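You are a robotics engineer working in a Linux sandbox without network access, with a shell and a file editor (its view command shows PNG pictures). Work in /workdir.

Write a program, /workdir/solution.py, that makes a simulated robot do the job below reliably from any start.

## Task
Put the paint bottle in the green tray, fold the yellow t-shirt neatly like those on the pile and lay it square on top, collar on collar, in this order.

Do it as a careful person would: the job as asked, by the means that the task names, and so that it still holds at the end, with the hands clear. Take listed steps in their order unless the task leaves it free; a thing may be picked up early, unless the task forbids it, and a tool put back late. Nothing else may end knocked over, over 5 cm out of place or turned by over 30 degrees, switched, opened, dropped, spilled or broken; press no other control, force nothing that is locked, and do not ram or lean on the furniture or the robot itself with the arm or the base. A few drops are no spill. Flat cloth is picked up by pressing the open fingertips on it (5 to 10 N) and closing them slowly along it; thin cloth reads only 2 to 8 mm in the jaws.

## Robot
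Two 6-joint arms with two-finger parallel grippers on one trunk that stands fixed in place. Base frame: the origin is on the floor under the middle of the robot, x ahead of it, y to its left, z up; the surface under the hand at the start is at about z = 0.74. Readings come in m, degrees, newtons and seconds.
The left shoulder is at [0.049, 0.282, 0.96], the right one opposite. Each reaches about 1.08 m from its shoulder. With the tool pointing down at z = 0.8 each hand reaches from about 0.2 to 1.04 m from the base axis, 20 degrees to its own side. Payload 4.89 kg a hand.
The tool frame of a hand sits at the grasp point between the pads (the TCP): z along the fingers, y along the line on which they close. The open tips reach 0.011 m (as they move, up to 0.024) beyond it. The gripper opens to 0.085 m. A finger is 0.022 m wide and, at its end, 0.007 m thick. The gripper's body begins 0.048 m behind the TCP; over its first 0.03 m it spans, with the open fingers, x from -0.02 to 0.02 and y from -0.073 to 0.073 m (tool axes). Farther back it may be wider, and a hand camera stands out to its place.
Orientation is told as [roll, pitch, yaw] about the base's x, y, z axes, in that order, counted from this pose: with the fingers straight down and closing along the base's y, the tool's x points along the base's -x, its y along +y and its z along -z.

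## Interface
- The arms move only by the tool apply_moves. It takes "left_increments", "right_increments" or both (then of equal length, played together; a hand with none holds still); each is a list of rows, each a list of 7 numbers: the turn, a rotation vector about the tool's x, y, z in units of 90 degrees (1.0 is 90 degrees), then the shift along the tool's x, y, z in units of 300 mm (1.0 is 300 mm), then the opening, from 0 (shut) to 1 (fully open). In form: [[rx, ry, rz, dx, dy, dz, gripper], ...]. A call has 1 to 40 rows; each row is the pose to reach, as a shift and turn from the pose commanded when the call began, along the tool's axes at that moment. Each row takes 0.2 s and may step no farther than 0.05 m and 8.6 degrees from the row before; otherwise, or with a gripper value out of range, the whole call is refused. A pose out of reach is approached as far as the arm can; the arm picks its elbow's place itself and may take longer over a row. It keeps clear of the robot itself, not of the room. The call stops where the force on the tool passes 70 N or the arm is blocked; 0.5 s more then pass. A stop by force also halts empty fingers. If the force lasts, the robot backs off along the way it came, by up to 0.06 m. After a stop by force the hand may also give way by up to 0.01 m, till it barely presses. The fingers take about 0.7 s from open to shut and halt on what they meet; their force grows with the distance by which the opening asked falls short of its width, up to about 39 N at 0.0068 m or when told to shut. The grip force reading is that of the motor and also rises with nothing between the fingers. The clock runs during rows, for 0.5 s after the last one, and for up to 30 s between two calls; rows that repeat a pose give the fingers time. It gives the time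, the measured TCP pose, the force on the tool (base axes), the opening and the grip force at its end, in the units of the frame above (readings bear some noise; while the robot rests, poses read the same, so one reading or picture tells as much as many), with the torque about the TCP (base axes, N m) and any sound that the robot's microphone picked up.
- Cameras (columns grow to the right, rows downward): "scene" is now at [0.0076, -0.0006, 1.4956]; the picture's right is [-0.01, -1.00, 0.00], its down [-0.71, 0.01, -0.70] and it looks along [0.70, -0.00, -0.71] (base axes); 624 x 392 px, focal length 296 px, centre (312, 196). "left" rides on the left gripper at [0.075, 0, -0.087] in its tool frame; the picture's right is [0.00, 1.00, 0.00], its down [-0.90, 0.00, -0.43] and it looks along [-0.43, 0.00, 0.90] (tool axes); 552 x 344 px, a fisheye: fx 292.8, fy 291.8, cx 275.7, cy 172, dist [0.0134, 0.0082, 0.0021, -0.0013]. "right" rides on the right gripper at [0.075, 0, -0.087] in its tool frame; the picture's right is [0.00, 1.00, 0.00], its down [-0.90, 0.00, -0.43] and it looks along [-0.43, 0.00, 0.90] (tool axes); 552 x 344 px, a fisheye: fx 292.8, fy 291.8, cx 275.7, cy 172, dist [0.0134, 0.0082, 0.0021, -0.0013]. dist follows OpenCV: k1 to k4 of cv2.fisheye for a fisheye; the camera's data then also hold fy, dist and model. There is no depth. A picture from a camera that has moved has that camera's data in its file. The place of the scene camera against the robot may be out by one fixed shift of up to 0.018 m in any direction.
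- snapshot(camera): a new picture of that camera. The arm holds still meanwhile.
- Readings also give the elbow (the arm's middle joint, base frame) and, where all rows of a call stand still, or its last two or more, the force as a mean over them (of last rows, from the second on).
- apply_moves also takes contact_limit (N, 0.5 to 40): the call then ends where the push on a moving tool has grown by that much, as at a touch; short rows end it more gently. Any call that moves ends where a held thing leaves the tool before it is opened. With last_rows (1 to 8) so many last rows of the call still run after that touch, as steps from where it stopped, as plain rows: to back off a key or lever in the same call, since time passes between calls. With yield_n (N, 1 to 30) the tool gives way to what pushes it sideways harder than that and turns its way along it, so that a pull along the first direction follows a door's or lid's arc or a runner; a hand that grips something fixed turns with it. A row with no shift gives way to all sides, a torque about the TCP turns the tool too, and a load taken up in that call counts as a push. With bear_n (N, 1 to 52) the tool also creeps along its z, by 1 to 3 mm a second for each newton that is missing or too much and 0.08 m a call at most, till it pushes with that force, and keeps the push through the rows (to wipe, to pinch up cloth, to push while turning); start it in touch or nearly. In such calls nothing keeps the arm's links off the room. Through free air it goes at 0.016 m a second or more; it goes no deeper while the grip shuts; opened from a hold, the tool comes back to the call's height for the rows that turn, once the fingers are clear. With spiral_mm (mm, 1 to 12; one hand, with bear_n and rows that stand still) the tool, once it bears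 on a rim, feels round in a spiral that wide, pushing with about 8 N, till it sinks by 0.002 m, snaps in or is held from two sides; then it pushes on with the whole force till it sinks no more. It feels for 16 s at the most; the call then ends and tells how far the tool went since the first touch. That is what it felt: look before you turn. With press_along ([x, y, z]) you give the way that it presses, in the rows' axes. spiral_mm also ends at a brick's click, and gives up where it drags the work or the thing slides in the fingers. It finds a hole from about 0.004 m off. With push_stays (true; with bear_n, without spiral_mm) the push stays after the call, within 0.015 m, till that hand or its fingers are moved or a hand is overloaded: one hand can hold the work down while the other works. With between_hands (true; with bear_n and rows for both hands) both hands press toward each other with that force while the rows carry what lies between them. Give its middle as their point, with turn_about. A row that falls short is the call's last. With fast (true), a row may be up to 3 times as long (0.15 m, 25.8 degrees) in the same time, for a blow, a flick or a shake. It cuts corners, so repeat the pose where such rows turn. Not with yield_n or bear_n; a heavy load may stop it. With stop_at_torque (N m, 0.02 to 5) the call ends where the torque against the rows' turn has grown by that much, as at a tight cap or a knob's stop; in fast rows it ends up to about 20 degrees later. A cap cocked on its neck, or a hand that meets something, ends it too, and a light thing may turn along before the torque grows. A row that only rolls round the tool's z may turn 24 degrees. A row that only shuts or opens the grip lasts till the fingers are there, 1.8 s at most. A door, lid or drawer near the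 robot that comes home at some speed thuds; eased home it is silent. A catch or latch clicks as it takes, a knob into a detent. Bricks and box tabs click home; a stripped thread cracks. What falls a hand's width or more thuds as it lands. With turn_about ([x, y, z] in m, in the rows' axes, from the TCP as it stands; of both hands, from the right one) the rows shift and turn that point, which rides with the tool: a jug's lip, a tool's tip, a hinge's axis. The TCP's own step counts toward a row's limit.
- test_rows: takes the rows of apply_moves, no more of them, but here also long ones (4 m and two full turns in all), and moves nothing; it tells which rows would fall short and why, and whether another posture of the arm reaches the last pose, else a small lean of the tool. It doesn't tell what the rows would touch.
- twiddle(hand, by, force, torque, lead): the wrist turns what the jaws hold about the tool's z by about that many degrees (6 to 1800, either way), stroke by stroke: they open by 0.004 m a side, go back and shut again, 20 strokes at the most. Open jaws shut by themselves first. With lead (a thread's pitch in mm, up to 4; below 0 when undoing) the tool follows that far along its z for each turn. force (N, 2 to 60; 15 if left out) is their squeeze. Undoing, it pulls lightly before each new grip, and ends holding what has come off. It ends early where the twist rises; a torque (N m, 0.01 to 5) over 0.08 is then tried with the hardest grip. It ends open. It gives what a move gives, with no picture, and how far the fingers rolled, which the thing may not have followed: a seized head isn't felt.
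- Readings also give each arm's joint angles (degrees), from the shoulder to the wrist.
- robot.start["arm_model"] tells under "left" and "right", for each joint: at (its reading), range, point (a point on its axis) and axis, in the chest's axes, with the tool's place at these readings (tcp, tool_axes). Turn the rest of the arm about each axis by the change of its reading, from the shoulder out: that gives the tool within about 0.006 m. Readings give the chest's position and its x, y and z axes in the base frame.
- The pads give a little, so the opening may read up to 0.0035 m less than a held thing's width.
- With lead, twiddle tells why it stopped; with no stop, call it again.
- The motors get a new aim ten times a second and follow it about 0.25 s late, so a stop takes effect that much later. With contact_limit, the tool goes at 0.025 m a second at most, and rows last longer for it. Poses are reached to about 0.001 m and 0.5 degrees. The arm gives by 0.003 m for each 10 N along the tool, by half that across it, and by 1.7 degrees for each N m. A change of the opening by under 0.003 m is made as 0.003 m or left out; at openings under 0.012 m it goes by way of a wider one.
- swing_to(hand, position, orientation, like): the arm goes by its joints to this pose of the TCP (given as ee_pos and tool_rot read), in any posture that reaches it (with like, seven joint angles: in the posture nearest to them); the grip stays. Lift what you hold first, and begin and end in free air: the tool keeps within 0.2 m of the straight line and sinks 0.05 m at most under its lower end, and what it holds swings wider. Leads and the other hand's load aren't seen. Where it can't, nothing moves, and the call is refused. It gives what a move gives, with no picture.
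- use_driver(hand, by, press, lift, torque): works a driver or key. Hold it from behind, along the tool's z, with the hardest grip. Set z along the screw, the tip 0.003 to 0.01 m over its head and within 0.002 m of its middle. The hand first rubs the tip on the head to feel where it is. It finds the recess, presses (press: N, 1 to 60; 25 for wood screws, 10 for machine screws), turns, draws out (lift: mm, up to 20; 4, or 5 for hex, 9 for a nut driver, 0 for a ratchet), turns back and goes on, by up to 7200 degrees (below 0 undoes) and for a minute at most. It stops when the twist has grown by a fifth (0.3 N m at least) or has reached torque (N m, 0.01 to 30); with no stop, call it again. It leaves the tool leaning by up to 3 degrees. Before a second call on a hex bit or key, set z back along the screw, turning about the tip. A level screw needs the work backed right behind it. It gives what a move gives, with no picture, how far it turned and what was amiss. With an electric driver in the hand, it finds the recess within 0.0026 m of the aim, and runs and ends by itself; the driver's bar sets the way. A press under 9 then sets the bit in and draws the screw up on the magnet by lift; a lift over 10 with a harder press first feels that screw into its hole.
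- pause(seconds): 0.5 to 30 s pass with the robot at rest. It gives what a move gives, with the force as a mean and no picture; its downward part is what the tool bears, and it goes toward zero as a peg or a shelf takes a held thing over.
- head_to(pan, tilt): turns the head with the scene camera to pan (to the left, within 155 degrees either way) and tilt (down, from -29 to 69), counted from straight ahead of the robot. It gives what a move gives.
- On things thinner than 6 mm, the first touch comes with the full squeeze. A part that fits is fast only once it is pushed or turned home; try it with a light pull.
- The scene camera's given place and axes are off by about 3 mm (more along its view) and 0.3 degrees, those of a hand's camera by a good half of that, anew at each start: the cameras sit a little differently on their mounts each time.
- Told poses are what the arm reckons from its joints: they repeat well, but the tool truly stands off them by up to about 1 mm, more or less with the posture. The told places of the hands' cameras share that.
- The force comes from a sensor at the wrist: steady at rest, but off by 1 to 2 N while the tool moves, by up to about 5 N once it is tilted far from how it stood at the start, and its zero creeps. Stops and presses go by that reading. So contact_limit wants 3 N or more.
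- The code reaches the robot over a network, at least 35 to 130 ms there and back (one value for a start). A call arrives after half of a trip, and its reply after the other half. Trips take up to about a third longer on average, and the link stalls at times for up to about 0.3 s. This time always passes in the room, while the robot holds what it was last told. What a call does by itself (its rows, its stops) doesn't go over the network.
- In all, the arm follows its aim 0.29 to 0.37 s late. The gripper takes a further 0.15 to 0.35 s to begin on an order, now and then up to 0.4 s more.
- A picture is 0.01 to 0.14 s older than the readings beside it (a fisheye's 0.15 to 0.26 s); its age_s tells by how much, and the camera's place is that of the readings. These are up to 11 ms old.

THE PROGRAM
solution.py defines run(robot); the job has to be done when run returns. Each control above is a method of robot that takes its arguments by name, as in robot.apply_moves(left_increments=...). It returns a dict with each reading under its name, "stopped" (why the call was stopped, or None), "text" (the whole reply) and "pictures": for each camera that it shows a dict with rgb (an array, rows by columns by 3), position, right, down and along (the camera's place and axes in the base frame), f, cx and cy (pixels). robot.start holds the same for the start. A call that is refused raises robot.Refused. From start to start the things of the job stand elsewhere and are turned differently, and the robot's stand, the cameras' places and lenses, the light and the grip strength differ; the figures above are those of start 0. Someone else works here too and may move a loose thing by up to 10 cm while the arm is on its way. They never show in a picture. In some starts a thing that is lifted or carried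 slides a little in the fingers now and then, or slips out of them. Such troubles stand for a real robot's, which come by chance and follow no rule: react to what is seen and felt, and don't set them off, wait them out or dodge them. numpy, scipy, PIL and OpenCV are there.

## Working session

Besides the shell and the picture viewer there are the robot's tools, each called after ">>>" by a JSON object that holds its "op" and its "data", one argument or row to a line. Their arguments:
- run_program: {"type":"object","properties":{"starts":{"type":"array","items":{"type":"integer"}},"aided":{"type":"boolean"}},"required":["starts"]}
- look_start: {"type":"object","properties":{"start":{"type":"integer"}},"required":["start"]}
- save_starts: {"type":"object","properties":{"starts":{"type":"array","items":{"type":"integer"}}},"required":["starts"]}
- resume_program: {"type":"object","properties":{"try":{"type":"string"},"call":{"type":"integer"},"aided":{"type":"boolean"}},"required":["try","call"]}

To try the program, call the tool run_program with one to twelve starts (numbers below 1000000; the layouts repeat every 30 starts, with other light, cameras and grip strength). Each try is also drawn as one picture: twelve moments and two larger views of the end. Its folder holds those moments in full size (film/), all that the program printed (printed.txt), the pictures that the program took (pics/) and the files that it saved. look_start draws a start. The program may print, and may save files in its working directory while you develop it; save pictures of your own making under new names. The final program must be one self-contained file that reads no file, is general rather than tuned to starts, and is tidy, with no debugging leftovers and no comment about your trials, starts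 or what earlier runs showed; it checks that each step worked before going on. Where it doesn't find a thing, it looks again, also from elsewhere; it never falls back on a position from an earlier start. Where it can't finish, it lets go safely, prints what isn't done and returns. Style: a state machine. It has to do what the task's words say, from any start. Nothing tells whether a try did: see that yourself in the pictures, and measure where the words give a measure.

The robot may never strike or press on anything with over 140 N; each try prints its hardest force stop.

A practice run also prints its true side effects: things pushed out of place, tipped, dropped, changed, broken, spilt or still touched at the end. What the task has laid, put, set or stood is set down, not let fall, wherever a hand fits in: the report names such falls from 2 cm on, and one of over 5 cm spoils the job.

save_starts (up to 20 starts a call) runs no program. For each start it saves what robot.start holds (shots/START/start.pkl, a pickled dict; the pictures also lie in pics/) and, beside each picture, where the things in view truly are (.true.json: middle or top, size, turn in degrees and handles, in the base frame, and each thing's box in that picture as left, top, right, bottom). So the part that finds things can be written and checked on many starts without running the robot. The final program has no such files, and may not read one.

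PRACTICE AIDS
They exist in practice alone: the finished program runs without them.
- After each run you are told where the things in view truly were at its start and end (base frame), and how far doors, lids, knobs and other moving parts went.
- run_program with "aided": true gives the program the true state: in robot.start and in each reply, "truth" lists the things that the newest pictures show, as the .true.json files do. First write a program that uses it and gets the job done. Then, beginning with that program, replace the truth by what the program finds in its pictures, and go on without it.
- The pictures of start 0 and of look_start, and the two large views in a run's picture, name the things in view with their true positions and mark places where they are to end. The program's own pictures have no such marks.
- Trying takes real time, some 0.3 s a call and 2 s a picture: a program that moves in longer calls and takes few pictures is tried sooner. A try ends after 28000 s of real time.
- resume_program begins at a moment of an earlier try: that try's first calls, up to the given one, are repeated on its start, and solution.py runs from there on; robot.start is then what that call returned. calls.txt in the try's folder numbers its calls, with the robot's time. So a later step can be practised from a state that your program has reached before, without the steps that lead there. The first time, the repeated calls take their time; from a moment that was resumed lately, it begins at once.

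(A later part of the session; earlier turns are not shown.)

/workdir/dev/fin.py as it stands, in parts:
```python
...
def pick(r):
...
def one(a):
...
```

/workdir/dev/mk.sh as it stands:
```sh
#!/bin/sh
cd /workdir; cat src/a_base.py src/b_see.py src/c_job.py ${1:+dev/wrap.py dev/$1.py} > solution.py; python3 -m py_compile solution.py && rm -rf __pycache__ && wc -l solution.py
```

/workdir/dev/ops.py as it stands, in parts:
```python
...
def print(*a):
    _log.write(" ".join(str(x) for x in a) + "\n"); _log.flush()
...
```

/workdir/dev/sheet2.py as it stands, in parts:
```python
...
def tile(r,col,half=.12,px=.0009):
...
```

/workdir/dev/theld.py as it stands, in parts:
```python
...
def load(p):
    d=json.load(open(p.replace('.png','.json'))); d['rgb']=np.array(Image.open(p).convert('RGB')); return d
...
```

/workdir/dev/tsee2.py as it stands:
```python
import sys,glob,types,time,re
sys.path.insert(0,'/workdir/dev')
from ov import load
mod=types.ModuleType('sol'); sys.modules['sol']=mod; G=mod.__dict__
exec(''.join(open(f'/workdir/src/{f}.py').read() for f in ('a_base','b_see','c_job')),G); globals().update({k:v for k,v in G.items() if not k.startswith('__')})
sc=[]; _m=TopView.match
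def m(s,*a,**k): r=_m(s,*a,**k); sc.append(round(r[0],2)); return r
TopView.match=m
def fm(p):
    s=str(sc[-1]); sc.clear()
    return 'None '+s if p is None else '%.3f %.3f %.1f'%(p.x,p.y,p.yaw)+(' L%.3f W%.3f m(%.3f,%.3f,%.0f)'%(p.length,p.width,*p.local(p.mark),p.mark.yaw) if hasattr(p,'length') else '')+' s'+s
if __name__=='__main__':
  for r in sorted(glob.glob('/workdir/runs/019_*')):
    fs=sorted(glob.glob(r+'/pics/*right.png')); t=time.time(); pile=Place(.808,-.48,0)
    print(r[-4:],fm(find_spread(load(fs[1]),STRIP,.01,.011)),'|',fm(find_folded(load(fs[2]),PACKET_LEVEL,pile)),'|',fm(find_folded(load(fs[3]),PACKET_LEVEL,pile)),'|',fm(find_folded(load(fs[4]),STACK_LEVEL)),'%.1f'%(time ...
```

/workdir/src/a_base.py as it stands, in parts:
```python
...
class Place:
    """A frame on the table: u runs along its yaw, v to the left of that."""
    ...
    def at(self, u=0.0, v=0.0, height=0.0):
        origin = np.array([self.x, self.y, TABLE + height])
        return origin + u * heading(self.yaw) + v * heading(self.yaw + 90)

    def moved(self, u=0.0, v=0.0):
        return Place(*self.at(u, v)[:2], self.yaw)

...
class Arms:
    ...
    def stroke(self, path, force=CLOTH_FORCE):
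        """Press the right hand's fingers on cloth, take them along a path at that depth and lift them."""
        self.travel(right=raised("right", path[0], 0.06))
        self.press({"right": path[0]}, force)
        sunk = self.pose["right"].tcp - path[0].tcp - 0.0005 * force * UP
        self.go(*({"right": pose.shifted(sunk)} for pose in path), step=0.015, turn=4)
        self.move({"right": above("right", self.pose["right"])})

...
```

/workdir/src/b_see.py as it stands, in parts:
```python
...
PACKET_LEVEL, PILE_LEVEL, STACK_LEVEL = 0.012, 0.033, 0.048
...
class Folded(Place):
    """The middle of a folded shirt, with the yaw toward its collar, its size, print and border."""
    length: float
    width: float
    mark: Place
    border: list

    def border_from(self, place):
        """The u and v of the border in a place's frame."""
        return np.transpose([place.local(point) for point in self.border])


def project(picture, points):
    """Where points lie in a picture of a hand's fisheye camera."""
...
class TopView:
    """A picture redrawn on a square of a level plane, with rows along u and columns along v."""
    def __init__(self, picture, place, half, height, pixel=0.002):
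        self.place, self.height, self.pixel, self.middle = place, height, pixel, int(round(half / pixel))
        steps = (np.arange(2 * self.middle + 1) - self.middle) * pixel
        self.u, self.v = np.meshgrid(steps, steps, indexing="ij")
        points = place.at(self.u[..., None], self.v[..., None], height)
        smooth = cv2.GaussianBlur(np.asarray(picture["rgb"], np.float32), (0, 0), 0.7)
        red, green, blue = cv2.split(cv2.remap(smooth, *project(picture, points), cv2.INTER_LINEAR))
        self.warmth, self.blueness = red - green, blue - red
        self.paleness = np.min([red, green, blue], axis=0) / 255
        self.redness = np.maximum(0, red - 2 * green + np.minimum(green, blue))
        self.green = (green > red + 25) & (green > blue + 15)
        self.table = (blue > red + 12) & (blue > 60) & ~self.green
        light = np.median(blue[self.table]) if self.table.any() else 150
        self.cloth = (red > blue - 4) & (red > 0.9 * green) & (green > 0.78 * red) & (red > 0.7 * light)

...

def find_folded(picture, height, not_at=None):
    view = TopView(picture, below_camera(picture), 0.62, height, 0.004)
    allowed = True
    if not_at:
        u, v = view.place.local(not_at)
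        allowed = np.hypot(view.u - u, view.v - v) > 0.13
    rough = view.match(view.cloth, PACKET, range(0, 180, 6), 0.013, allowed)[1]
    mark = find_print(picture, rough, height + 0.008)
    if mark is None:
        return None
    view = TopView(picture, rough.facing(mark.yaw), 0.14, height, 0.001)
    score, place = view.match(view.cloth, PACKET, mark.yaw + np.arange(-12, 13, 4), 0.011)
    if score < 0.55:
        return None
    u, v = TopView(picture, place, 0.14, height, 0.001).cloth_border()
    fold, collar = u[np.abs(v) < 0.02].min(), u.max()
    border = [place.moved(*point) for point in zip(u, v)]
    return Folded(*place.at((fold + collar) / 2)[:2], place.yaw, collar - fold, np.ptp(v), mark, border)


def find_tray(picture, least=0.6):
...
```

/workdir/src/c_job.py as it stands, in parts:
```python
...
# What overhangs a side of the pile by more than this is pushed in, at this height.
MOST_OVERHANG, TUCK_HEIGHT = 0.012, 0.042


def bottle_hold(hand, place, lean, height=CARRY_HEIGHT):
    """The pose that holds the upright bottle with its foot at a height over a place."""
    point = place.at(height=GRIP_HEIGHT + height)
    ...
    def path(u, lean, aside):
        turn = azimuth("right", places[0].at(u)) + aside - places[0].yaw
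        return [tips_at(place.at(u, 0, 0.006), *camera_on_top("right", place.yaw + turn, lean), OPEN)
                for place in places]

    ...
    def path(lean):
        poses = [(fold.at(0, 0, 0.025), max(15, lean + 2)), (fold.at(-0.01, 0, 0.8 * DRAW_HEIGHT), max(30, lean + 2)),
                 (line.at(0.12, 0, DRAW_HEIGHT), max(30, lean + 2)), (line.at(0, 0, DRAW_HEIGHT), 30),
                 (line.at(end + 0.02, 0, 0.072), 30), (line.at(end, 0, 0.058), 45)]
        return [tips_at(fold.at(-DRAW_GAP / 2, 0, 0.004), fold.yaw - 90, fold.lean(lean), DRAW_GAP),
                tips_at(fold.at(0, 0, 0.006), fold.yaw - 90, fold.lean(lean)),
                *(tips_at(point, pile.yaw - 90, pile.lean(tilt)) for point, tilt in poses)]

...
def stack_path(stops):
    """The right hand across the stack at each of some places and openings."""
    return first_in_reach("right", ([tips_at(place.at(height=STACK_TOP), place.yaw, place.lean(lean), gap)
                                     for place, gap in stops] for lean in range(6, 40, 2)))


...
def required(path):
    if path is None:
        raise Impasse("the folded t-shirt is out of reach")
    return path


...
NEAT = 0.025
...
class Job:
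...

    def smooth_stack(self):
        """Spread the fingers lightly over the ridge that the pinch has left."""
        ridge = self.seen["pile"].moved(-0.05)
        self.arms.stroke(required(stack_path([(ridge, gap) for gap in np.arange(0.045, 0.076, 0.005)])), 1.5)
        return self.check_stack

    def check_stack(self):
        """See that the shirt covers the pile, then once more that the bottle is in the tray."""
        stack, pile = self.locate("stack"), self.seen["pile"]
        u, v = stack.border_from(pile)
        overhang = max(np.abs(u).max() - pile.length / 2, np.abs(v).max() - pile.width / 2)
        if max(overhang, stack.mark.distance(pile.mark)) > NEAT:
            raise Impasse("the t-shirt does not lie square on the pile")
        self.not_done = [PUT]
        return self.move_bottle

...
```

```bash
cd /workdir && sh dev/mk.sh; grep -E "SEE|SIDE" runs/039_start3212/log.txt | cut -c1-330; python3 - <<'E'
import sys; sys.path.insert(0,'/workdir/dev')
from sheet2 import *
r='/workdir/runs/039_start3212'
a=np.hstack([tile(r,f'stack:{i}',px=.0007) for i in range(4)]); b=[tile(r,f'side:{i}',px=.0007) for i in range(3)]
Image.fromarray(np.vstack([a,np.hstack([b[0],b[0]*0,b[1],b[2]])])).save('/workdir/pics/o.png')
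E
```

```text
972 solution.py
SEE 0 (0 s) 0 pile x=0.7782 y=-0.4816 yaw=1.1 length=.173 width=.16 TRUE []
SEE 270.8 (801 s) 1 stack x=0.7781 y=-0.482 yaw=5.9527 length=0.191 width=0.17 mark=x=0.7543 y=-0.4803 yaw=3.3179 TRUE [{'centre': [0.77, -0.484, 0.793], 'own_corners': [[0.848, -0.435, 0.786], [0.844, -0.521, 0.79], [0.816, -0.474, 0.796], [0.807, -0.491, 0.787]], 'neck': [0.858, -0.478, 0.782], 'top_z': 0.82}] [{'centre': [0.7
SIDE side [{'centre': [0.77, -0.484, 0.793], 'own_corners': [[0.848, -0.435, 0.786], [0.844, -0.521, 0.79], [0.816, -0.474, 0.796], [0.807, -0.491, 0.787]], 'neck': [0.858, -0.478, 0.782], 'top_z': 0.82}]
SEE 301.5 (880 s) 3 stack x=0.7796 y=-0.4829 yaw=4.5693 length=0.191 width=0.178 mark=x=0.7563 y=-0.4767 yaw=7.4588 TRUE [{'centre': [0.771, -0.482, 0.792], 'own_corners': [[0.849, -0.432, 0.786], [0.844, -0.519, 0.791], [0.817, -0.471, 0.794], [0.808, -0.49, 0.786]], 'neck': [0.86, -0.474, 0.782], 'top_z': 0.817}] [{'centre': [
SEE 322.5 (956 s) 4 stack x=0.7858 y=-0.5048 yaw=2.3511 length=0.187 width=0.201 mark=x=0.7606 y=-0.5202 yaw=-1.6013 TRUE [{'centre': [0.774, -0.518, 0.792], 'own_corners': [[0.855, -0.464, 0.785], [0.84, -0.576, 0.788], [0.823, -0.525, 0.791], [0.81, -0.524, 0.787]], 'neck': [0.863, -0.531, 0.782], 'top_z': 0.815}] [{'centre': 
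SIDE side [{'centre': [0.774, -0.518, 0.792], 'own_corners': [[0.855, -0.464, 0.785], [0.84, -0.576, 0.788], [0.823, -0.525, 0.791], [0.81, -0.524, 0.787]], 'neck': [0.863, -0.531, 0.782], 'top_z': 0.815}]
SEE 353.9 (1097 s) 6 stack x=0.7852 y=-0.5069 yaw=2.5532 length=0.188 width=0.199 mark=x=0.7615 y=-0.52 yaw=-1.684 TRUE [{'centre': [0.774, -0.518, 0.791], 'own_corners': [[0.855, -0.464, 0.785], [0.84, -0.576, 0.788], [0.824, -0.526, 0.791], [0.81, -0.524, 0.786]], 'neck': [0.864, -0.531, 0.782], 'top_z': 0.815}] [{'centre': [0
SIDE side [{'centre': [0.774, -0.518, 0.791], 'own_corners': [[0.855, -0.464, 0.785], [0.84, -0.576, 0.788], [0.824, -0.526, 0.791], [0.81, -0.524, 0.786]], 'neck': [0.864, -0.531, 0.782], 'top_z': 0.815}]
```

View /workdir/pics/o.png

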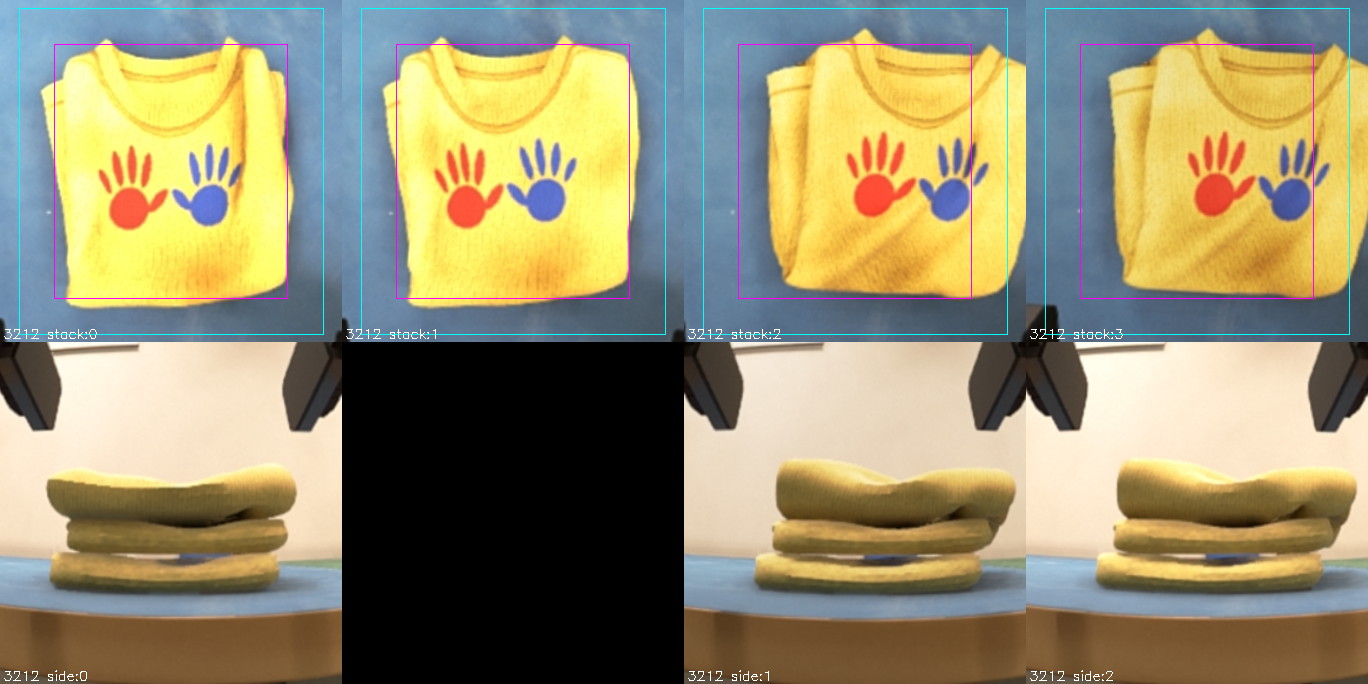

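```bash
cd /workdir; cat > dev/crease.py <<'E'
import sys; sys.path.insert(0,'/workdir/dev')
from fin import *
import pickle
def get(r):
    P=pick(r); out=[]
    for k in ('st1','st'):
        pic=load(P[k]); st=find_folded(pic,STACK_LEVEL); out.append((r.split('start')[-1]+k,P[k],(st.x,st.y,st.yaw,st.length,st.width),(st.mark.x,st.mark.y,st.mark.yaw)))
    return out
if __name__=='__main__':
    from multiprocessing import Pool
    runs=sorted(sum((glob.glob(f'/workdir/runs/{k}_*') for k in ('027','030','031','038')),[]))
    with Pool(2) as p: R=p.map(get,runs)
    pickle.dump(R,open('/workdir/dev/stacks.pkl','wb'))
E
python3 dev/crease.py; cat > dev/crease2.py <<'E'
import sys; sys.path.insert(0,'/workdir/dev')
from fin import *
import pickle
R=pickle.load(open('dev/stacks.pkl','rb')); T=[]
for pair in R:
    n,f_,st,mk=pair[1]; pic=load(f_); p=Place(*mk).moved(.027)
    half=.095; N=150; t=half-np.arange(N)*2*half/N; U,V=np.meshgrid(t,t,indexing='ij')
    im=cv2.remap(pic['rgb'],*project(pic,p.at(U[...,None],V[...,None],.055)),cv2.INTER_CUBIC).astype(np.float32)
    g=im[...,1]+im[...,2]; g=g/np.median(g[30:120,30:120]); x=np.clip((g-.6)*420,0,255).astype(np.uint8)
    x=np.dstack([x]*3).copy(); cv2.putText(x,n[:4],(2,146),0,.4,(255,0,0),1); T.append(x)
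Image.fromarray(np.vstack([np.hstack(T[i:i+8]) for i in range(0,48,8)])).save('pics/o.png')
E
python3 dev/crease2.py
```

```text
(no output)
```

View /workdir/pics/o.png

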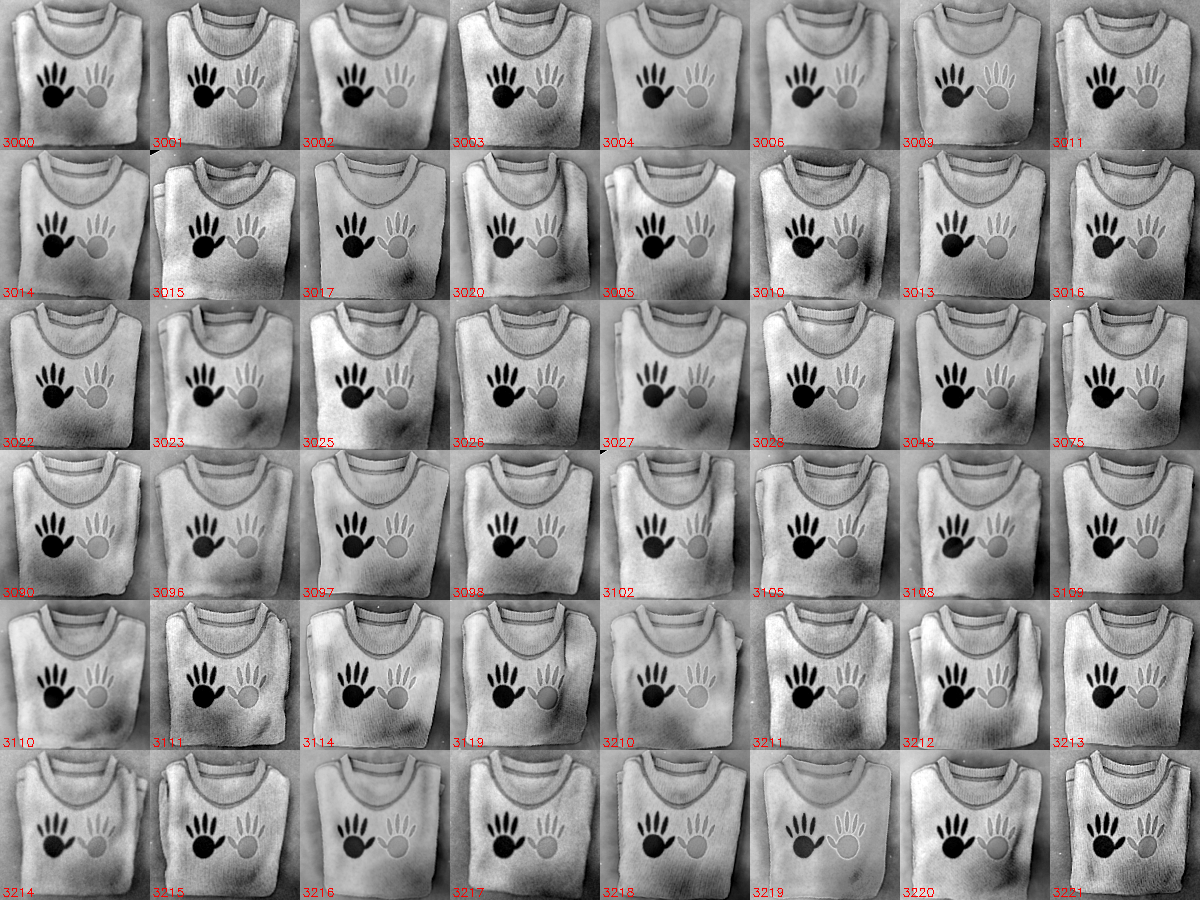

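```bash
cd /workdir && cat > dev/crease3.py <<'E'
import sys; sys.path.insert(0,'/workdir/dev')
from fin import *
import pickle
R=pickle.load(open('dev/stacks.pkl','rb')); out=[]
def depth(pic,mark,side,u0,u1):
    v=TopView(pic,mark.moved(.027+(u0+u1)/2,side*.043),.022,.055,.001)
    pts=v.place.at(v.u[...,None],v.v[...,None],.055)
    im=cv2.remap(cv2.GaussianBlur(pic['rgb'].astype(np.float32),(0,0),.7),*project(pic,pts),cv2.INTER_LINEAR).sum(2)
    prof=im[np.abs(v.u[:,0])<(u1-u0)/2].mean(0)[None]
    prof=cv2.GaussianBlur(prof,(0,0),1.5)[0]
    lid=np.minimum(np.maximum.accumulate(prof),np.maximum.accumulate(prof[::-1])[::-1])
    d=1-prof/lid; return d.max(),side*43+d.argmax()-22
for pair in R:
    o=[]
    for n,f_,st,mk in pair:
        pic=load(f_); m=Place(*mk)
        o+=[depth(pic,m,-1,.018,.04),depth(pic,m,1,.018,.04)]
    out.append((o[2][0],n[:4],st[4],o))
for d,n,w,o in sorted(out,reverse=True)[:22]: print(n,'W%.0f'%(w*1e3),' | '.join('%.3f@%d'%x for x in o))
print(np.round(sorted(x[3][3][0] for x in out)[-8:],3))
E
python3 dev/crease3.py
```

```text
3020 W161 0.192@-49 | 0.034@51 | 0.190@-50 | 0.034@52
3212 W172 0.211@-53 | 0.042@50 | 0.175@-52 | 0.045@51
3102 W162 0.170@-44 | 0.031@50 | 0.143@-47 | 0.030@52
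3119 W175 0.058@-45 | 0.041@53 | 0.111@-49 | 0.036@54
3221 W164 0.073@-59 | 0.039@47 | 0.069@-58 | 0.042@47
3006 W167 0.039@-58 | 0.010@52 | 0.052@-57 | 0.010@56
3105 W174 0.064@-51 | 0.050@58 | 0.052@-49 | 0.027@60
3000 W171 0.057@-51 | 0.054@54 | 0.051@-50 | 0.046@55
3111 W163 0.076@-58 | 0.037@54 | 0.044@-57 | 0.035@54
3214 W169 0.014@-61 | 0.008@48 | 0.044@-60 | 0.011@51
3210 W170 0.060@-55 | 0.012@38 | 0.041@-55 | 0.009@40
3211 W168 0.021@-60 | 0.030@51 | 0.026@-59 | 0.025@51
3025 W170 0.022@-30 | 0.019@54 | 0.026@-29 | 0.007@56
3022 W171 0.039@-45 | 0.012@58 | 0.021@-44 | 0.000@62
3011 W177 0.010@-49 | 0.030@57 | 0.021@-49 | 0.005@60
3023 W175 0.026@-43 | 0.077@54 | 0.021@-45 | 0.045@56
3005 W170 0.014@-53 | 0.041@58 | 0.018@-50 | 0.011@60
3215 W171 0.013@-50 | 0.044@49 | 0.016@-44 | 0.054@54
3110 W177 0.013@-46 | 0.038@56 | 0.013@-47 | 0.024@57
3096 W177 0.014@-61 | 0.003@61 | 0.012@-61 | 0.001@41
3009 W166 0.009@-48 | 0.022@52 | 0.012@-48 | 0.016@55
3045 W170 0.034@-50 | 0.043@51 | 0.011@-53 | 0.028@51
[0.043 0.045 0.045 0.046 0.046 0.048 0.054 0.057]
```

```bash
cd /workdir && cp src/b_see.py /tmp/b_see_038.py && cp src/c_job.py /tmp/c_job_038.py && python3 - <<'E'
s=open('src/b_see.py').read()
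s=s.replace("""        self.paleness = np.min([red, green, blue], axis=0) / 255
""","""        self.paleness, self.brightness = np.min([red, green, blue], axis=0) / 255, red + green + blue
""")
s=s.replace('''    """The middle of a folded shirt, with the yaw toward its collar, its size, print and border."""
    length: float
    width: float
    mark: Place
    border: list
''','''    """The middle of a folded shirt, with the yaw toward its collar, its size, print, crease and border."""
    length: float
    width: float
    mark: Place
    crease: float
    border: list
''')
s=s.replace('''def find_folded(picture, height, not_at=None):''','''def crease_shade(picture, mark, height):
    """By what share a lengthwise crease right of the collar is darker than the cloth on its two sides."""
    view = TopView(picture, mark.moved(0.056, -0.043), 0.022, height, 0.001)
    light = cv2.GaussianBlur(view.brightness, (0, 0), 1.5)[12:-12].mean(axis=0) + 1
    sides = np.minimum(np.maximum.accumulate(light), np.maximum.accumulate(light[::-1])[::-1])
    return float(np.max(1 - light / sides))


def find_folded(picture, height, not_at=None):''')
s=s.replace('''    return Folded(*place.at((fold + collar) / 2)[:2], place.yaw, collar - fold, np.ptp(v), mark, border)
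''','''    return Folded(*place.at((fold + collar) / 2)[:2], place.yaw, collar - fold, np.ptp(v), mark,
                  crease_shade(picture, mark, height + 0.008), border)
''')
open('src/b_see.py','w').write(s)
s=open('src/c_job.py').read()
old=s[s.index("    def smooth_stack(self):"):s.index("    def check_stack(self):")]
new='''    def spread(self, place, first_gap, last_gap):
        self.arms.stroke(required(stack_path([(place, gap) for gap in np.linspace(first_gap, last_gap, 7)])), 1.5)

    def smooth_stack(self):
        """Spread the fingers lightly over the ridge that the pinch has left, and over a crease if there is one."""
        stack, pile = self.seen["stack"], self.seen["pile"]
        self.spread(pile.moved(-0.05), 0.045, 0.075)
        if stack.crease > MOST_CREASE and stack.width < pile.width + NEAT - CREASE_SLACK:
            self.spread(pile.moved(0.025, -0.03), 0.04, 0.08)
        return self.check_stack

'''
s=s.replace(old,new)
s=s.replace('''MOST_OVERHANG, TUCK_HEIGHT = 0.012, 0.042
''','''MOST_OVERHANG, TUCK_HEIGHT = 0.012, 0.042

# A crease with a deeper shade than this is smoothed out, which makes the shirt this much wider.
MOST_CREASE, CREASE_SLACK = 0.06, 0.01
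''')
open('src/c_job.py','w').write(s)
E
grep -n "Folded(" dev/fake2.py dev/*.py | grep -v final_ | head; python3 - <<'E'
import sys; sys.path.insert(0,'/workdir/dev')
from fin import *
import pickle
R=pickle.load(open('/workdir/dev/stacks.pkl','rb')); o=[]
for pair in R:
    n,f_,st,mk=pair[0]; o.append((round(crease_shade(load(f_),Place(*mk),.056),3),n[:4],round(st[4]*1e3)))
print(sorted(o,reverse=True)[:14])
E
```

```text
dev/fake2.py:72:    fold=lambda p: Folded(p.x,p.y,p.yaw,0.175,0.163,Place(p.x,p.y,p.yaw).moved(-.02,.01),[Place(p.x,p.y,p.yaw).moved(.06,float(os.environ.get("OV",.08)))])
dev/fake2.py:72:    fold=lambda p: Folded(p.x,p.y,p.yaw,0.175,0.163,Place(p.x,p.y,p.yaw).moved(-.02,.01),[Place(p.x,p.y,p.yaw).moved(.06,float(os.environ.get("OV",.08)))])
dev/v25.py:1:def F(x, y, yaw, L, W): return Folded(x, y, yaw, L, W, Place(x, y, yaw))
dev/v26.py:1:def F(x, y, yaw, L, W): return Folded(x, y, yaw, L, W, Place(x, y, yaw).moved(-.016, .005))
dev/v28.py:2:    s.seen.update(pile=Folded(.7505, -.479, -30.2, .173, .160, Place(.7297, -.4605, -29), [])); s.seen["stack"] = s.seen["pile"]
dev/v29.py:2:    s.seen.update(pile=Folded(.7505, -.479, -30.2, .173, .160, Place(.7297, -.4605, -29), [])); s.seen["stack"] = pile = s.seen["pile"]
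dev/v39.py:2:    pile = Folded(.7782, -.4816, 1.1, .173, .160, Place(.751, -.480, 2), [])
[(0.213, '3212', 171), (0.192, '3020', 160), (0.169, '3102', 162), (0.079, '3221', 164), (0.078, '3111', 163), (0.064, '3105', 173), (0.061, '3210', 169), (0.059, '3000', 169), (0.058, '3119', 172), (0.041, '3022', 171), (0.04, '3006', 167), (0.038, '3045', 169), (0.037, '3108', 163), (0.033, '3109', 171)]
```

```bash
cd /workdir && sed -i 's/MOST_CREASE, CREASE_SLACK = 0.06, 0.01/MOST_CREASE, CREASE_SLACK = 0.05, 0.01/' src/c_job.py && sed -i 's/Place(p.x,p.y,p.yaw).moved(-.02,.01),\[Place/Place(p.x,p.y,p.yaw).moved(-.02,.01),0.1,[Place/' dev/fake2.py && sh dev/mk.sh && python3 dev/fake2.py $(seq 0 29) | cut -c1-170; awk 'length>120' solution.py | wc -l; python3 -m pyflakes solution.py 2>/dev/null
```

```text
990 solution.py
0 t=359 calls=102 B r45 | shift -0.000 lean 8 | (0.225, 0.225) | slide() 26 | draw 8 | Done.
1 t=349 calls=102 B r45 | shift -0.000 lean 8 | (0.225, 0.225) | slide() 26 | draw 8 | Done.
2 t=353 calls=102 B r45 | shift -0.000 lean 10 | (0.225, 0.225) | slide() 26 | draw 8 | Done.
3 t=346 calls=100 B r45 | shift -0.004 lean 16 | (0.225, 0.225) | slide() 26 | draw 8 | Done.
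4 t=351 calls=102 B r45 | shift -0.000 lean 10 | (0.225, 0.225) | slide() 26 | draw 8 | Done.
5 t=349 calls=102 B r45 | shift -0.040 lean 24 | (0.195, 0.21) | slide() 32 | slide() 34 | draw 22 | Done.
6 t=340 calls=100 B r45 | shift -0.023 lean 16 | (0.225, 0.225) | slide() 28 | draw 8 | Done.
7 t=344 calls=100 B r45 | shift -0.000 lean 8 | (0.225, 0.225) | slide() 26 | draw 8 | Done.
8 t=352 calls=101 B r45 | shift -0.050 lean 20 | (0.225, 0.225) | slide() 26 | draw 8 | Done.
9 t=339 calls=100 B r45 | shift -0.050 lean 20 | (0.21, 0.225) | slide() 26 | draw 8 | Done.
10 t=345 calls=102 B r45 | shift -0.000 lean 8 | (0.195, 0.225) | slide() 38 | TAPE 0.009 | draw 12 | Done.
11 t=345 calls=100 B r45 | shift -0.000 lean 8 | (0.225, 0.225) | slide() 26 | draw 8 | Done.
12 t=335 calls=101 B r45 | shift -0.008 lean 8 | (0.225, 0.225) | slide() 26 | draw 8 | Done.
13 t=349 calls=100 B r45 | shift -0.008 lean 16 | (0.21, 0.21) | slide() 30 | slide() 34 | draw 16 | Done.
14 t=357 calls=102 B r45 | shift -0.000 lean 10 | (0.225, 0.225) | slide() 26 | draw 8 | Done.
15 t=339 calls=101 B r45 | shift -0.000 lean 8 | (0.225, 0.225) | slide() 26 | draw 8 | Done.
16 t=347 calls=101 B l45 | shift -0.050 lean 20 | (0.2, 0.21) | slide() 28 | draw 10 | Done.
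17 t=346 calls=101 B r45 | shift -0.000 lean 8 | (0.225, 0.225) | slide() 26 | draw 8 | Done.
18 t=344 calls=102 B r45 | shift -0.040 lean 24 | (0.195, 0.225) | slide() 32 | draw 8 | Done.
19 t=341 calls=101 B r45 | shift -0.021 lean 14 | (0.225, 0.225) | slide() 26 | draw 8 | Done.
20 t=346 calls=102 B r45 | shift -0.000 lean 10 | (0.2, 0.225) | slide() 28 | draw 8 | Done.
21 t=362 calls=102 B r45 | shift -0.000 lean 8 | (0.225, 0.225) | slide() 26 | draw 8 | Done.
22 t=355 calls=101 B r45 | shift -0.000 lean 8 | (0.225, 0.225) | slide() 26 | draw 8 | Done.
23 t=342 calls=101 B r45 | shift -0.000 lean 10 | (0.195, 0.225) | slide() 36 | draw 12 | Done.
24 t=353 calls=102 B r45 | shift -0.000 lean 8 | (0.225, 0.225) | slide() 26 | TAPE 0.006 | draw 8 | Done.
25 t=342 calls=100 B r45 | shift -0.000 lean 8 | (0.225, 0.225) | slide() 26 | draw 8 | Done.
26 t=343 calls=100 B r45 | shift -0.010 lean 8 | (0.225, 0.225) | slide() 26 | draw 8 | Done.
27 t=325 calls=101 B r45 | shift -0.012 lean 8 | (0.195, 0.21) | slide() 38 | TAPE -0.003 | draw 16 | Done.
28 t=359 calls=102 B r45 | shift -0.000 lean 8 | (0.225, 0.225) | slide() 26 | draw 8 | Done.
29 t=341 calls=101 B r45 | shift -0.000 lean 8 | (0.2, 0.225) | slide() 26 | draw 8 | Done.
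0
```

```bash
cd /workdir && cp solution.py dev/final_040.py
```

```text
(no output)
```

>>> {"op": "run_program", "data": {
  "starts": [3222,3223,3224,3225,3226,3227,3228,3229,3230,3231,3232,3233],
  "aided": false
}}

```text
start 3222: the program ran to its end; ended at 290 s after 109 calls; force stops 0; side effects: none; picture: runs/040_start3222/film.png
truly, at the start (base frame, m): paint bottle middle [0.766, -0.253, 0.79], turned -69.0 degrees; green tray inside top [0.707, 0.142, 0.744], turned -82.0 degrees; yellow t-shirt middle [0.799, -0.075, 0.742], its own corners (two of the hem, then the upper outer ends) [[0.616, 0.06, 0.742], [0.616, -0.21, 0.745], [0.886, -0.285, 0.743], [0.887, 0.134, 0.743]], the middle of its top edge [0.96, -0.075, 0.742], 100% lying open; green tray middle [0.707, 0.142, 0.75], turned -82.0 degrees; folded yellow t-shirt middle [0.767, -0.446, 0.77], turned -122.0 degrees; folded yellow t-shirt middle [0.765, -0.44, 0.75], turned -125.0 degrees
truly, at the end (base frame, m): paint bottle middle [0.706, 0.145, 0.794], turned -40.0 degrees; green tray inside top [0.707, 0.142, 0.744], turned -82.0 degrees; yellow t-shirt middle [0.755, -0.44, 0.792], its own corners (two of the hem, then the upper outer ends) [[0.842, -0.458, 0.789], [0.797, -0.519, 0.79], [0.805, -0.421, 0.795], [0.759, -0.494, 0.791]], the middle of its top edge [0.827, -0.488, 0.786], 28% lying open; folded yellow t-shirt middle [0.767, -0.446, 0.77], turned -122.0 degrees; folded yellow t-shirt middle [0.765, -0.44, 0.75], turned -125.0 degrees; paint pot strip middle [0.76, 0.65, 0.748], turned -12.0 degrees
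Done.

start 3223: the program ran to its end; ended at 313 s after 115 calls; force stops 0; side effects: none; picture: runs/040_start3223/film.png
truly, at the start (base frame, m): paint bottle middle [0.74, -0.209, 0.79], turned -101.0 degrees; green tray inside top [0.746, 0.192, 0.744], turned -105.0 degrees; yellow t-shirt middle [0.849, -0.025, 0.742], its own corners (two of the hem, then the upper outer ends) [[0.667, 0.109, 0.742], [0.666, -0.16, 0.745], [0.936, -0.235, 0.743], [0.937, 0.184, 0.743]], the middle of its top edge [1.01, -0.025, 0.742], 100% lying open; green tray middle [0.746, 0.192, 0.75], turned -105.0 degrees; long wall middle [0.683, -0.88, 0.762], turned 90.0 degrees
truly, at the end (base frame, m): paint bottle middle [0.746, 0.195, 0.794], turned -74.0 degrees; green tray inside top [0.746, 0.192, 0.744], turned -105.0 degrees; yellow t-shirt middle [0.879, -0.361, 0.792], its own corners (two of the hem, then the upper outer ends) [[0.94, -0.284, 0.788], [0.959, -0.376, 0.791], [0.908, -0.32, 0.79], [0.922, -0.368, 0.788]], the middle of its top edge [0.964, -0.338, 0.782], 30% lying open; paint pot strip middle [0.81, 0.7, 0.748], turned -12.0 degrees; folded yellow t-shirt middle [0.891, -0.36, 0.77], turned -73.0 degrees; folded yellow t-shirt middle [0.887, -0.35, 0.75], turned -75.0 degrees; green tray middle [0.746, 0.192, 0.75], turned -105.0 degrees
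Done.

start 3224: the program ran to its end; ended at 342 s after 128 calls; force stops 0; side effects: none; picture: runs/040_start3224/film.png
truly, at the start (base frame, m): paint bottle middle [0.738, -0.298, 0.79], turned -83.0 degrees; green tray inside top [0.737, 0.165, 0.744], turned -87.0 degrees; yellow t-shirt middle [0.849, -0.075, 0.742], its own corners (two of the hem, then the upper outer ends) [[0.666, 0.059, 0.742], [0.666, -0.21, 0.745], [0.936, -0.285, 0.743], [0.937, 0.134, 0.743]], the middle of its top edge [1.01, -0.075, 0.742], 100% lying open; green tray middle [0.737, 0.165, 0.75], turned -87.0 degrees; folded yellow t-shirt middle [0.851, -0.471, 0.77], turned -68.0 degrees; folded yellow t-shirt middle [0.846, -0.464, 0.75], turned -71.0 degrees
truly, at the end (base frame, m): paint bottle middle [0.738, 0.165, 0.794], turned -51.0 degrees; green tray inside top [0.737, 0.165, 0.744], turned -87.0 degrees; yellow t-shirt middle [0.84, -0.476, 0.791], its own corners (two of the hem, then the upper outer ends) [[0.903, -0.407, 0.785], [0.925, -0.489, 0.79], [0.865, -0.436, 0.791], [0.883, -0.48, 0.79]], the middle of its top edge [0.921, -0.44, 0.782], 29% lying open; folded yellow t-shirt middle [0.851, -0.476, 0.77], turned -70.0 degrees; folded yellow t-shirt middle [0.846, -0.467, 0.75], turned -72.0 degrees; paint pot strip middle [0.81, 0.65, 0.748], turned -12.0 degrees
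Done.

start 3225: the program ran to its end; ended at 335 s after 131 calls; force stops 0; side effects: none; picture: runs/040_start3225/film.png
truly, at the start (base frame, m): paint bottle middle [0.689, -0.304, 0.79], turned -73.0 degrees; green tray inside top [0.672, 0.115, 0.744], turned -91.0 degrees; yellow t-shirt middle [0.799, -0.125, 0.742], its own corners (two of the hem, then the upper outer ends) [[0.616, 0.01, 0.742], [0.617, -0.259, 0.745], [0.886, -0.334, 0.743], [0.886, 0.084, 0.743]], the middle of its top edge [0.96, -0.125, 0.742], 100% lying open; green tray middle [0.672, 0.115, 0.75], turned -91.0 degrees; folded yellow t-shirt middle [0.75, -0.482, 0.77], turned -120.0 degrees; folded yellow t-shirt middle [0.748, -0.477, 0.75], turned -123.0 degrees
truly, at the end (base frame, m): paint bottle middle [0.672, 0.116, 0.794], turned -37.0 degrees; green tray inside top [0.672, 0.115, 0.744], turned -91.0 degrees; yellow t-shirt middle [0.745, -0.484, 0.791], its own corners (two of the hem, then the upper outer ends) [[0.827, -0.509, 0.792], [0.789, -0.551, 0.79], [0.797, -0.468, 0.796], [0.759, -0.536, 0.79]], the middle of its top edge [0.821, -0.526, 0.786], 28% lying open; folded yellow t-shirt middle [0.75, -0.482, 0.77], turned -120.0 degrees; folded yellow t-shirt middle [0.748, -0.477, 0.75], turned -123.0 degrees; paint pot strip middle [0.76, 0.6, 0.748], turned -12.0 degrees
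Trying again: stopped in row 2 (right hand): the held thing left the tool; the commanded pose is now the measured one
Done.

start 3226: the program ran to its end; ended at 293 s after 112 calls; force stops 0; side effects: none; picture: runs/040_start3226/film.png
truly, at the start (base frame, m): paint bottle middle [0.693, -0.184, 0.79], turned -54.0 degrees; green tray inside top [0.878, 0.316, 0.744], turned -89.0 degrees; yellow t-shirt middle [0.849, 0.025, 0.742], its own corners (two of the hem, then the upper outer ends) [[0.667, 0.159, 0.742], [0.666, -0.11, 0.745], [0.936, -0.185, 0.743], [0.937, 0.234, 0.743]], the middle of its top edge [1.01, 0.025, 0.742], 100% lying open; green tray middle [0.878, 0.316, 0.75], turned -89.0 degrees
truly, at the end (base frame, m): paint bottle middle [0.88, 0.315, 0.794], turned -22.0 degrees; green tray inside top [0.878, 0.316, 0.744], turned -89.0 degrees; yellow t-shirt middle [0.85, -0.35, 0.791], its own corners (two of the hem, then the upper outer ends) [[0.926, -0.306, 0.788], [0.933, -0.387, 0.79], [0.878, -0.304, 0.796], [0.899, -0.382, 0.79]], the middle of its top edge [0.935, -0.332, 0.786], 28% lying open; folded yellow t-shirt middle [0.865, -0.351, 0.77], turned -82.0 degrees; folded yellow t-shirt middle [0.863, -0.344, 0.75], turned -85.0 degrees; long wall middle [0.683, -0.83, 0.762], turned 90.0 degrees; paint pot strip middle [0.81, 0.75, 0.748], turned -12.0 degrees; long wall middle [0.735, -0.83, 0.762], turned -90.0 degrees
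Done.

start 3227: the program ran to its end; ended at 305 s after 117 calls; force stops 0; side effects: none; picture: runs/040_start3227/film.png
truly, at the start (base frame, m): paint bottle middle [0.807, -0.247, 0.79], turned -58.0 degrees; green tray inside top [0.744, 0.256, 0.744], turned -94.0 degrees; yellow t-shirt middle [0.799, -0.025, 0.742], its own corners (two of the hem, then the upper outer ends) [[0.617, 0.11, 0.742], [0.616, -0.16, 0.745], [0.886, -0.235, 0.743], [0.887, 0.184, 0.743]], the middle of its top edge [0.96, -0.025, 0.742], 100% lying open; green tray middle [0.744, 0.256, 0.75], turned -94.0 degrees; folded yellow t-shirt middle [0.736, -0.447, 0.77], turned -101.0 degrees; folded yellow t-shirt middle [0.733, -0.451, 0.75], turned -103.0 degrees
truly, at the end (base frame, m): paint bottle middle [0.743, 0.261, 0.794], turned -24.0 degrees; green tray inside top [0.744, 0.256, 0.744], turned -94.0 degrees; yellow t-shirt middle [0.725, -0.445, 0.791], its own corners (two of the hem, then the upper outer ends) [[0.816, -0.416, 0.794], [0.79, -0.497, 0.79], [0.768, -0.418, 0.792], [0.752, -0.488, 0.79]], the middle of its top edge [0.809, -0.466, 0.785], 28% lying open; folded yellow t-shirt middle [0.742, -0.444, 0.77], turned -98.0 degrees; folded yellow t-shirt middle [0.738, -0.447, 0.75], turned -101.0 degrees; paint pot strip middle [0.76, 0.7, 0.748], turned -12.0 degrees; green tray middle [0.744, 0.256, 0.75], turned -94.0 degrees
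Done.

start 3228: the program ran to its end; ended at 343 s after 137 calls; force stops 0; side effects: none; picture: runs/040_start3228/film.png
truly, at the start (base frame, m): paint bottle middle [0.862, -0.237, 0.79], turned -91.0 degrees; green tray inside top [0.861, 0.216, 0.744], turned -109.0 degrees; yellow t-shirt middle [0.899, -0.075, 0.742], its own corners (two of the hem, then the upper outer ends) [[0.716, 0.06, 0.742], [0.717, -0.209, 0.745], [0.986, -0.284, 0.743], [0.986, 0.134, 0.743]], the middle of its top edge [1.06, -0.075, 0.742], 100% lying open; folded yellow t-shirt middle [0.844, -0.449, 0.77], turned -109.0 degrees; folded yellow t-shirt middle [0.841, -0.452, 0.75], turned -111.0 degrees
truly, at the end (base frame, m): paint bottle middle [0.859, 0.219, 0.794], turned -64.0 degrees; green tray inside top [0.861, 0.216, 0.744], turned -109.0 degrees; yellow t-shirt middle [0.84, -0.445, 0.793], its own corners (two of the hem, then the upper outer ends) [[0.933, -0.437, 0.788], [0.907, -0.485, 0.794], [0.89, -0.413, 0.795], [0.845, -0.497, 0.791]], the middle of its top edge [0.922, -0.475, 0.795], 27% lying open; folded yellow t-shirt middle [0.844, -0.449, 0.77], turned -109.0 degrees; folded yellow t-shirt middle [0.841, -0.452, 0.75], turned -111.0 degrees; paint pot strip middle [0.86, 0.65, 0.748], turned -12.0 degrees
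Done.

start 3229: the program ran to its end; ended at 294 s after 111 calls; force stops 0; side effects: none; picture: runs/040_start3229/film.png
truly, at the start (base frame, m): paint bottle middle [0.752, -0.14, 0.79], turned -110.0 degrees; green tray inside top [0.688, 0.299, 0.744], turned -108.0 degrees; yellow t-shirt middle [0.799, 0.075, 0.742], its own corners (two of the hem, then the upper outer ends) [[0.617, 0.21, 0.742], [0.616, -0.06, 0.745], [0.886, -0.135, 0.743], [0.887, 0.284, 0.743]], the middle of its top edge [0.96, 0.075, 0.742], 100% lying open; green tray middle [0.688, 0.299, 0.75], turned -108.0 degrees; folded yellow t-shirt middle [0.758, -0.31, 0.77], turned -96.0 degrees; folded yellow t-shirt middle [0.755, -0.312, 0.75], turned -98.0 degrees
truly, at the end (base frame, m): paint bottle middle [0.686, 0.302, 0.794], turned -80.0 degrees; green tray inside top [0.688, 0.299, 0.744], turned -108.0 degrees; yellow t-shirt middle [0.746, -0.308, 0.793], its own corners (two of the hem, then the upper outer ends) [[0.833, -0.279, 0.79], [0.817, -0.348, 0.79], [0.783, -0.268, 0.798], [0.786, -0.337, 0.788]], the middle of its top edge [0.836, -0.319, 0.782], 28% lying open; green tray middle [0.688, 0.299, 0.75], turned -108.0 degrees; folded yellow t-shirt middle [0.757, -0.312, 0.77], turned -97.0 degrees; folded yellow t-shirt middle [0.754, -0.315, 0.75], turned -99.0 degrees; long wall middle [0.633, -0.78, 0.762], turned 90.0 degrees; long wall middle [0.685, -0.78, 0.762], turned -90.0 degrees; end wall middle [0.733, -0.805, 0.762], turned -90.0 degrees; paint pot strip middle [0.76, 0.8, 0.748], turned -12.0 degrees; end wall middle [0.78, -0.805, 0.762], turned -90.0 degrees
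Done.

start 3230: the program ran to its end; ended at 344 s after 127 calls; force stops 0; side effects: none; picture: runs/040_start3230/film.png
truly, at the start (base frame, m): paint bottle middle [0.845, -0.292, 0.79], turned -99.0 degrees; green tray inside top [0.798, 0.201, 0.744], turned -66.0 degrees; yellow t-shirt middle [0.849, -0.075, 0.742], its own corners (two of the hem, then the upper outer ends) [[0.666, 0.059, 0.742], [0.666, -0.21, 0.745], [0.936, -0.285, 0.743], [0.937, 0.134, 0.743]], the middle of its top edge [1.01, -0.075, 0.742], 100% lying open; folded yellow t-shirt middle [0.824, -0.49, 0.77], turned -112.0 degrees; folded yellow t-shirt middle [0.822, -0.49, 0.75], turned -115.0 degrees; green tray middle [0.798, 0.201, 0.75], turned -66.0 degrees
truly, at the end (base frame, m): paint bottle middle [0.796, 0.208, 0.794], turned -66.0 degrees; green tray inside top [0.798, 0.201, 0.744], turned -66.0 degrees; yellow t-shirt middle [0.816, -0.486, 0.791], its own corners (two of the hem, then the upper outer ends) [[0.913, -0.474, 0.785], [0.875, -0.543, 0.79], [0.863, -0.461, 0.793], [0.826, -0.534, 0.791]], the middle of its top edge [0.897, -0.52, 0.786], 28% lying open; folded yellow t-shirt middle [0.822, -0.493, 0.77], turned -114.0 degrees; folded yellow t-shirt middle [0.82, -0.491, 0.75], turned -116.0 degrees; paint pot strip middle [0.81, 0.65, 0.748], turned -12.0 degrees
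Done.

start 3231: the program ran to its end; ended at 307 s after 115 calls; force stops 0; side effects: none; picture: runs/040_start3231/film.png
truly, at the start (base frame, m): paint bottle middle [0.713, -0.317, 0.79], turned -129.0 degrees; green tray inside top [0.779, 0.145, 0.744], turned -103.0 degrees; yellow t-shirt middle [0.848, -0.125, 0.742], its own corners (two of the hem, then the upper outer ends) [[0.666, 0.009, 0.742], [0.666, -0.26, 0.745], [0.936, -0.335, 0.743], [0.936, 0.084, 0.743]], the middle of its top edge [1.009, -0.125, 0.742], 100% lying open; green tray middle [0.779, 0.145, 0.75], turned -103.0 degrees
truly, at the end (base frame, m): paint bottle middle [0.78, 0.145, 0.794], turned -96.0 degrees; green tray inside top [0.779, 0.145, 0.744], turned -103.0 degrees; yellow t-shirt middle [0.811, -0.552, 0.792], its own corners (two of the hem, then the upper outer ends) [[0.872, -0.5, 0.79], [0.892, -0.539, 0.79], [0.826, -0.499, 0.795], [0.859, -0.579, 0.793]], the middle of its top edge [0.887, -0.509, 0.787], 28% lying open; folded yellow t-shirt middle [0.825, -0.55, 0.77], turned -63.0 degrees; folded yellow t-shirt middle [0.82, -0.544, 0.75], turned -65.0 degrees; paint pot strip middle [0.81, 0.6, 0.748], turned -12.0 degrees
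Done.

start 3232: the program ran to its end; ended at 316 s after 117 calls; force stops 0; side effects: none; picture: runs/040_start3232/film.png
truly, at the start (base frame, m): paint bottle middle [0.701, -0.248, 0.79], turned -67.0 degrees; green tray inside top [0.718, 0.262, 0.744], turned -68.0 degrees; yellow t-shirt middle [0.799, -0.025, 0.742], its own corners (two of the hem, then the upper outer ends) [[0.616, 0.11, 0.742], [0.617, -0.159, 0.745], [0.886, -0.234, 0.743], [0.886, 0.184, 0.743]], the middle of its top edge [0.96, -0.025, 0.742], 100% lying open; green tray middle [0.718, 0.262, 0.75], turned -68.0 degrees; folded yellow t-shirt middle [0.767, -0.438, 0.77], turned -73.0 degrees; folded yellow t-shirt middle [0.763, -0.431, 0.75], turned -76.0 degrees
truly, at the end (base frame, m): paint bottle middle [0.719, 0.264, 0.794], turned -32.0 degrees; green tray inside top [0.718, 0.262, 0.744], turned -68.0 degrees; yellow t-shirt middle [0.76, -0.44, 0.792], its own corners (two of the hem, then the upper outer ends) [[0.833, -0.382, 0.791], [0.837, -0.458, 0.79], [0.787, -0.393, 0.794], [0.796, -0.428, 0.786]], the middle of its top edge [0.842, -0.424, 0.782], 28% lying open; folded yellow t-shirt middle [0.766, -0.436, 0.77], turned -71.0 degrees; folded yellow t-shirt middle [0.762, -0.429, 0.75], turned -74.0 degrees; paint pot strip middle [0.76, 0.7, 0.748], turned -12.0 degrees; green tray middle [0.718, 0.262, 0.75], turned -68.0 degrees
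Done.

start 3233: the program ran to its end; ended at 295 s after 114 calls; force stops 0; side effects: none; picture: runs/040_start3233/film.png
truly, at the start (base frame, m): paint bottle middle [0.678, -0.244, 0.79], turned -80.0 degrees; green tray inside top [0.749, 0.186, 0.744], turned -59.0 degrees; yellow t-shirt middle [0.849, -0.075, 0.742], its own corners (two of the hem, then the upper outer ends) [[0.666, 0.059, 0.742], [0.666, -0.21, 0.745], [0.936, -0.285, 0.743], [0.937, 0.134, 0.743]], the middle of its top edge [1.01, -0.075, 0.742], 100% lying open; green tray middle [0.749, 0.186, 0.75], turned -59.0 degrees; folded yellow t-shirt middle [0.862, -0.437, 0.77], turned -105.0 degrees; folded yellow t-shirt middle [0.859, -0.441, 0.75], turned -108.0 degrees
truly, at the end (base frame, m): paint bottle middle [0.749, 0.192, 0.794], turned -50.0 degrees; green tray inside top [0.749, 0.186, 0.744], turned -59.0 degrees; yellow t-shirt middle [0.855, -0.435, 0.791], its own corners (two of the hem, then the upper outer ends) [[0.951, -0.41, 0.79], [0.915, -0.503, 0.791], [0.895, -0.41, 0.793], [0.888, -0.457, 0.785]], the middle of its top edge [0.934, -0.463, 0.786], 29% lying open; paint pot strip middle [0.81, 0.65, 0.748], turned -12.0 degrees; folded yellow t-shirt middle [0.862, -0.437, 0.77], turned -105.0 degrees; folded yellow t-shirt middle [0.859, -0.441, 0.75], turned -108.0 degrees
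Done.
```

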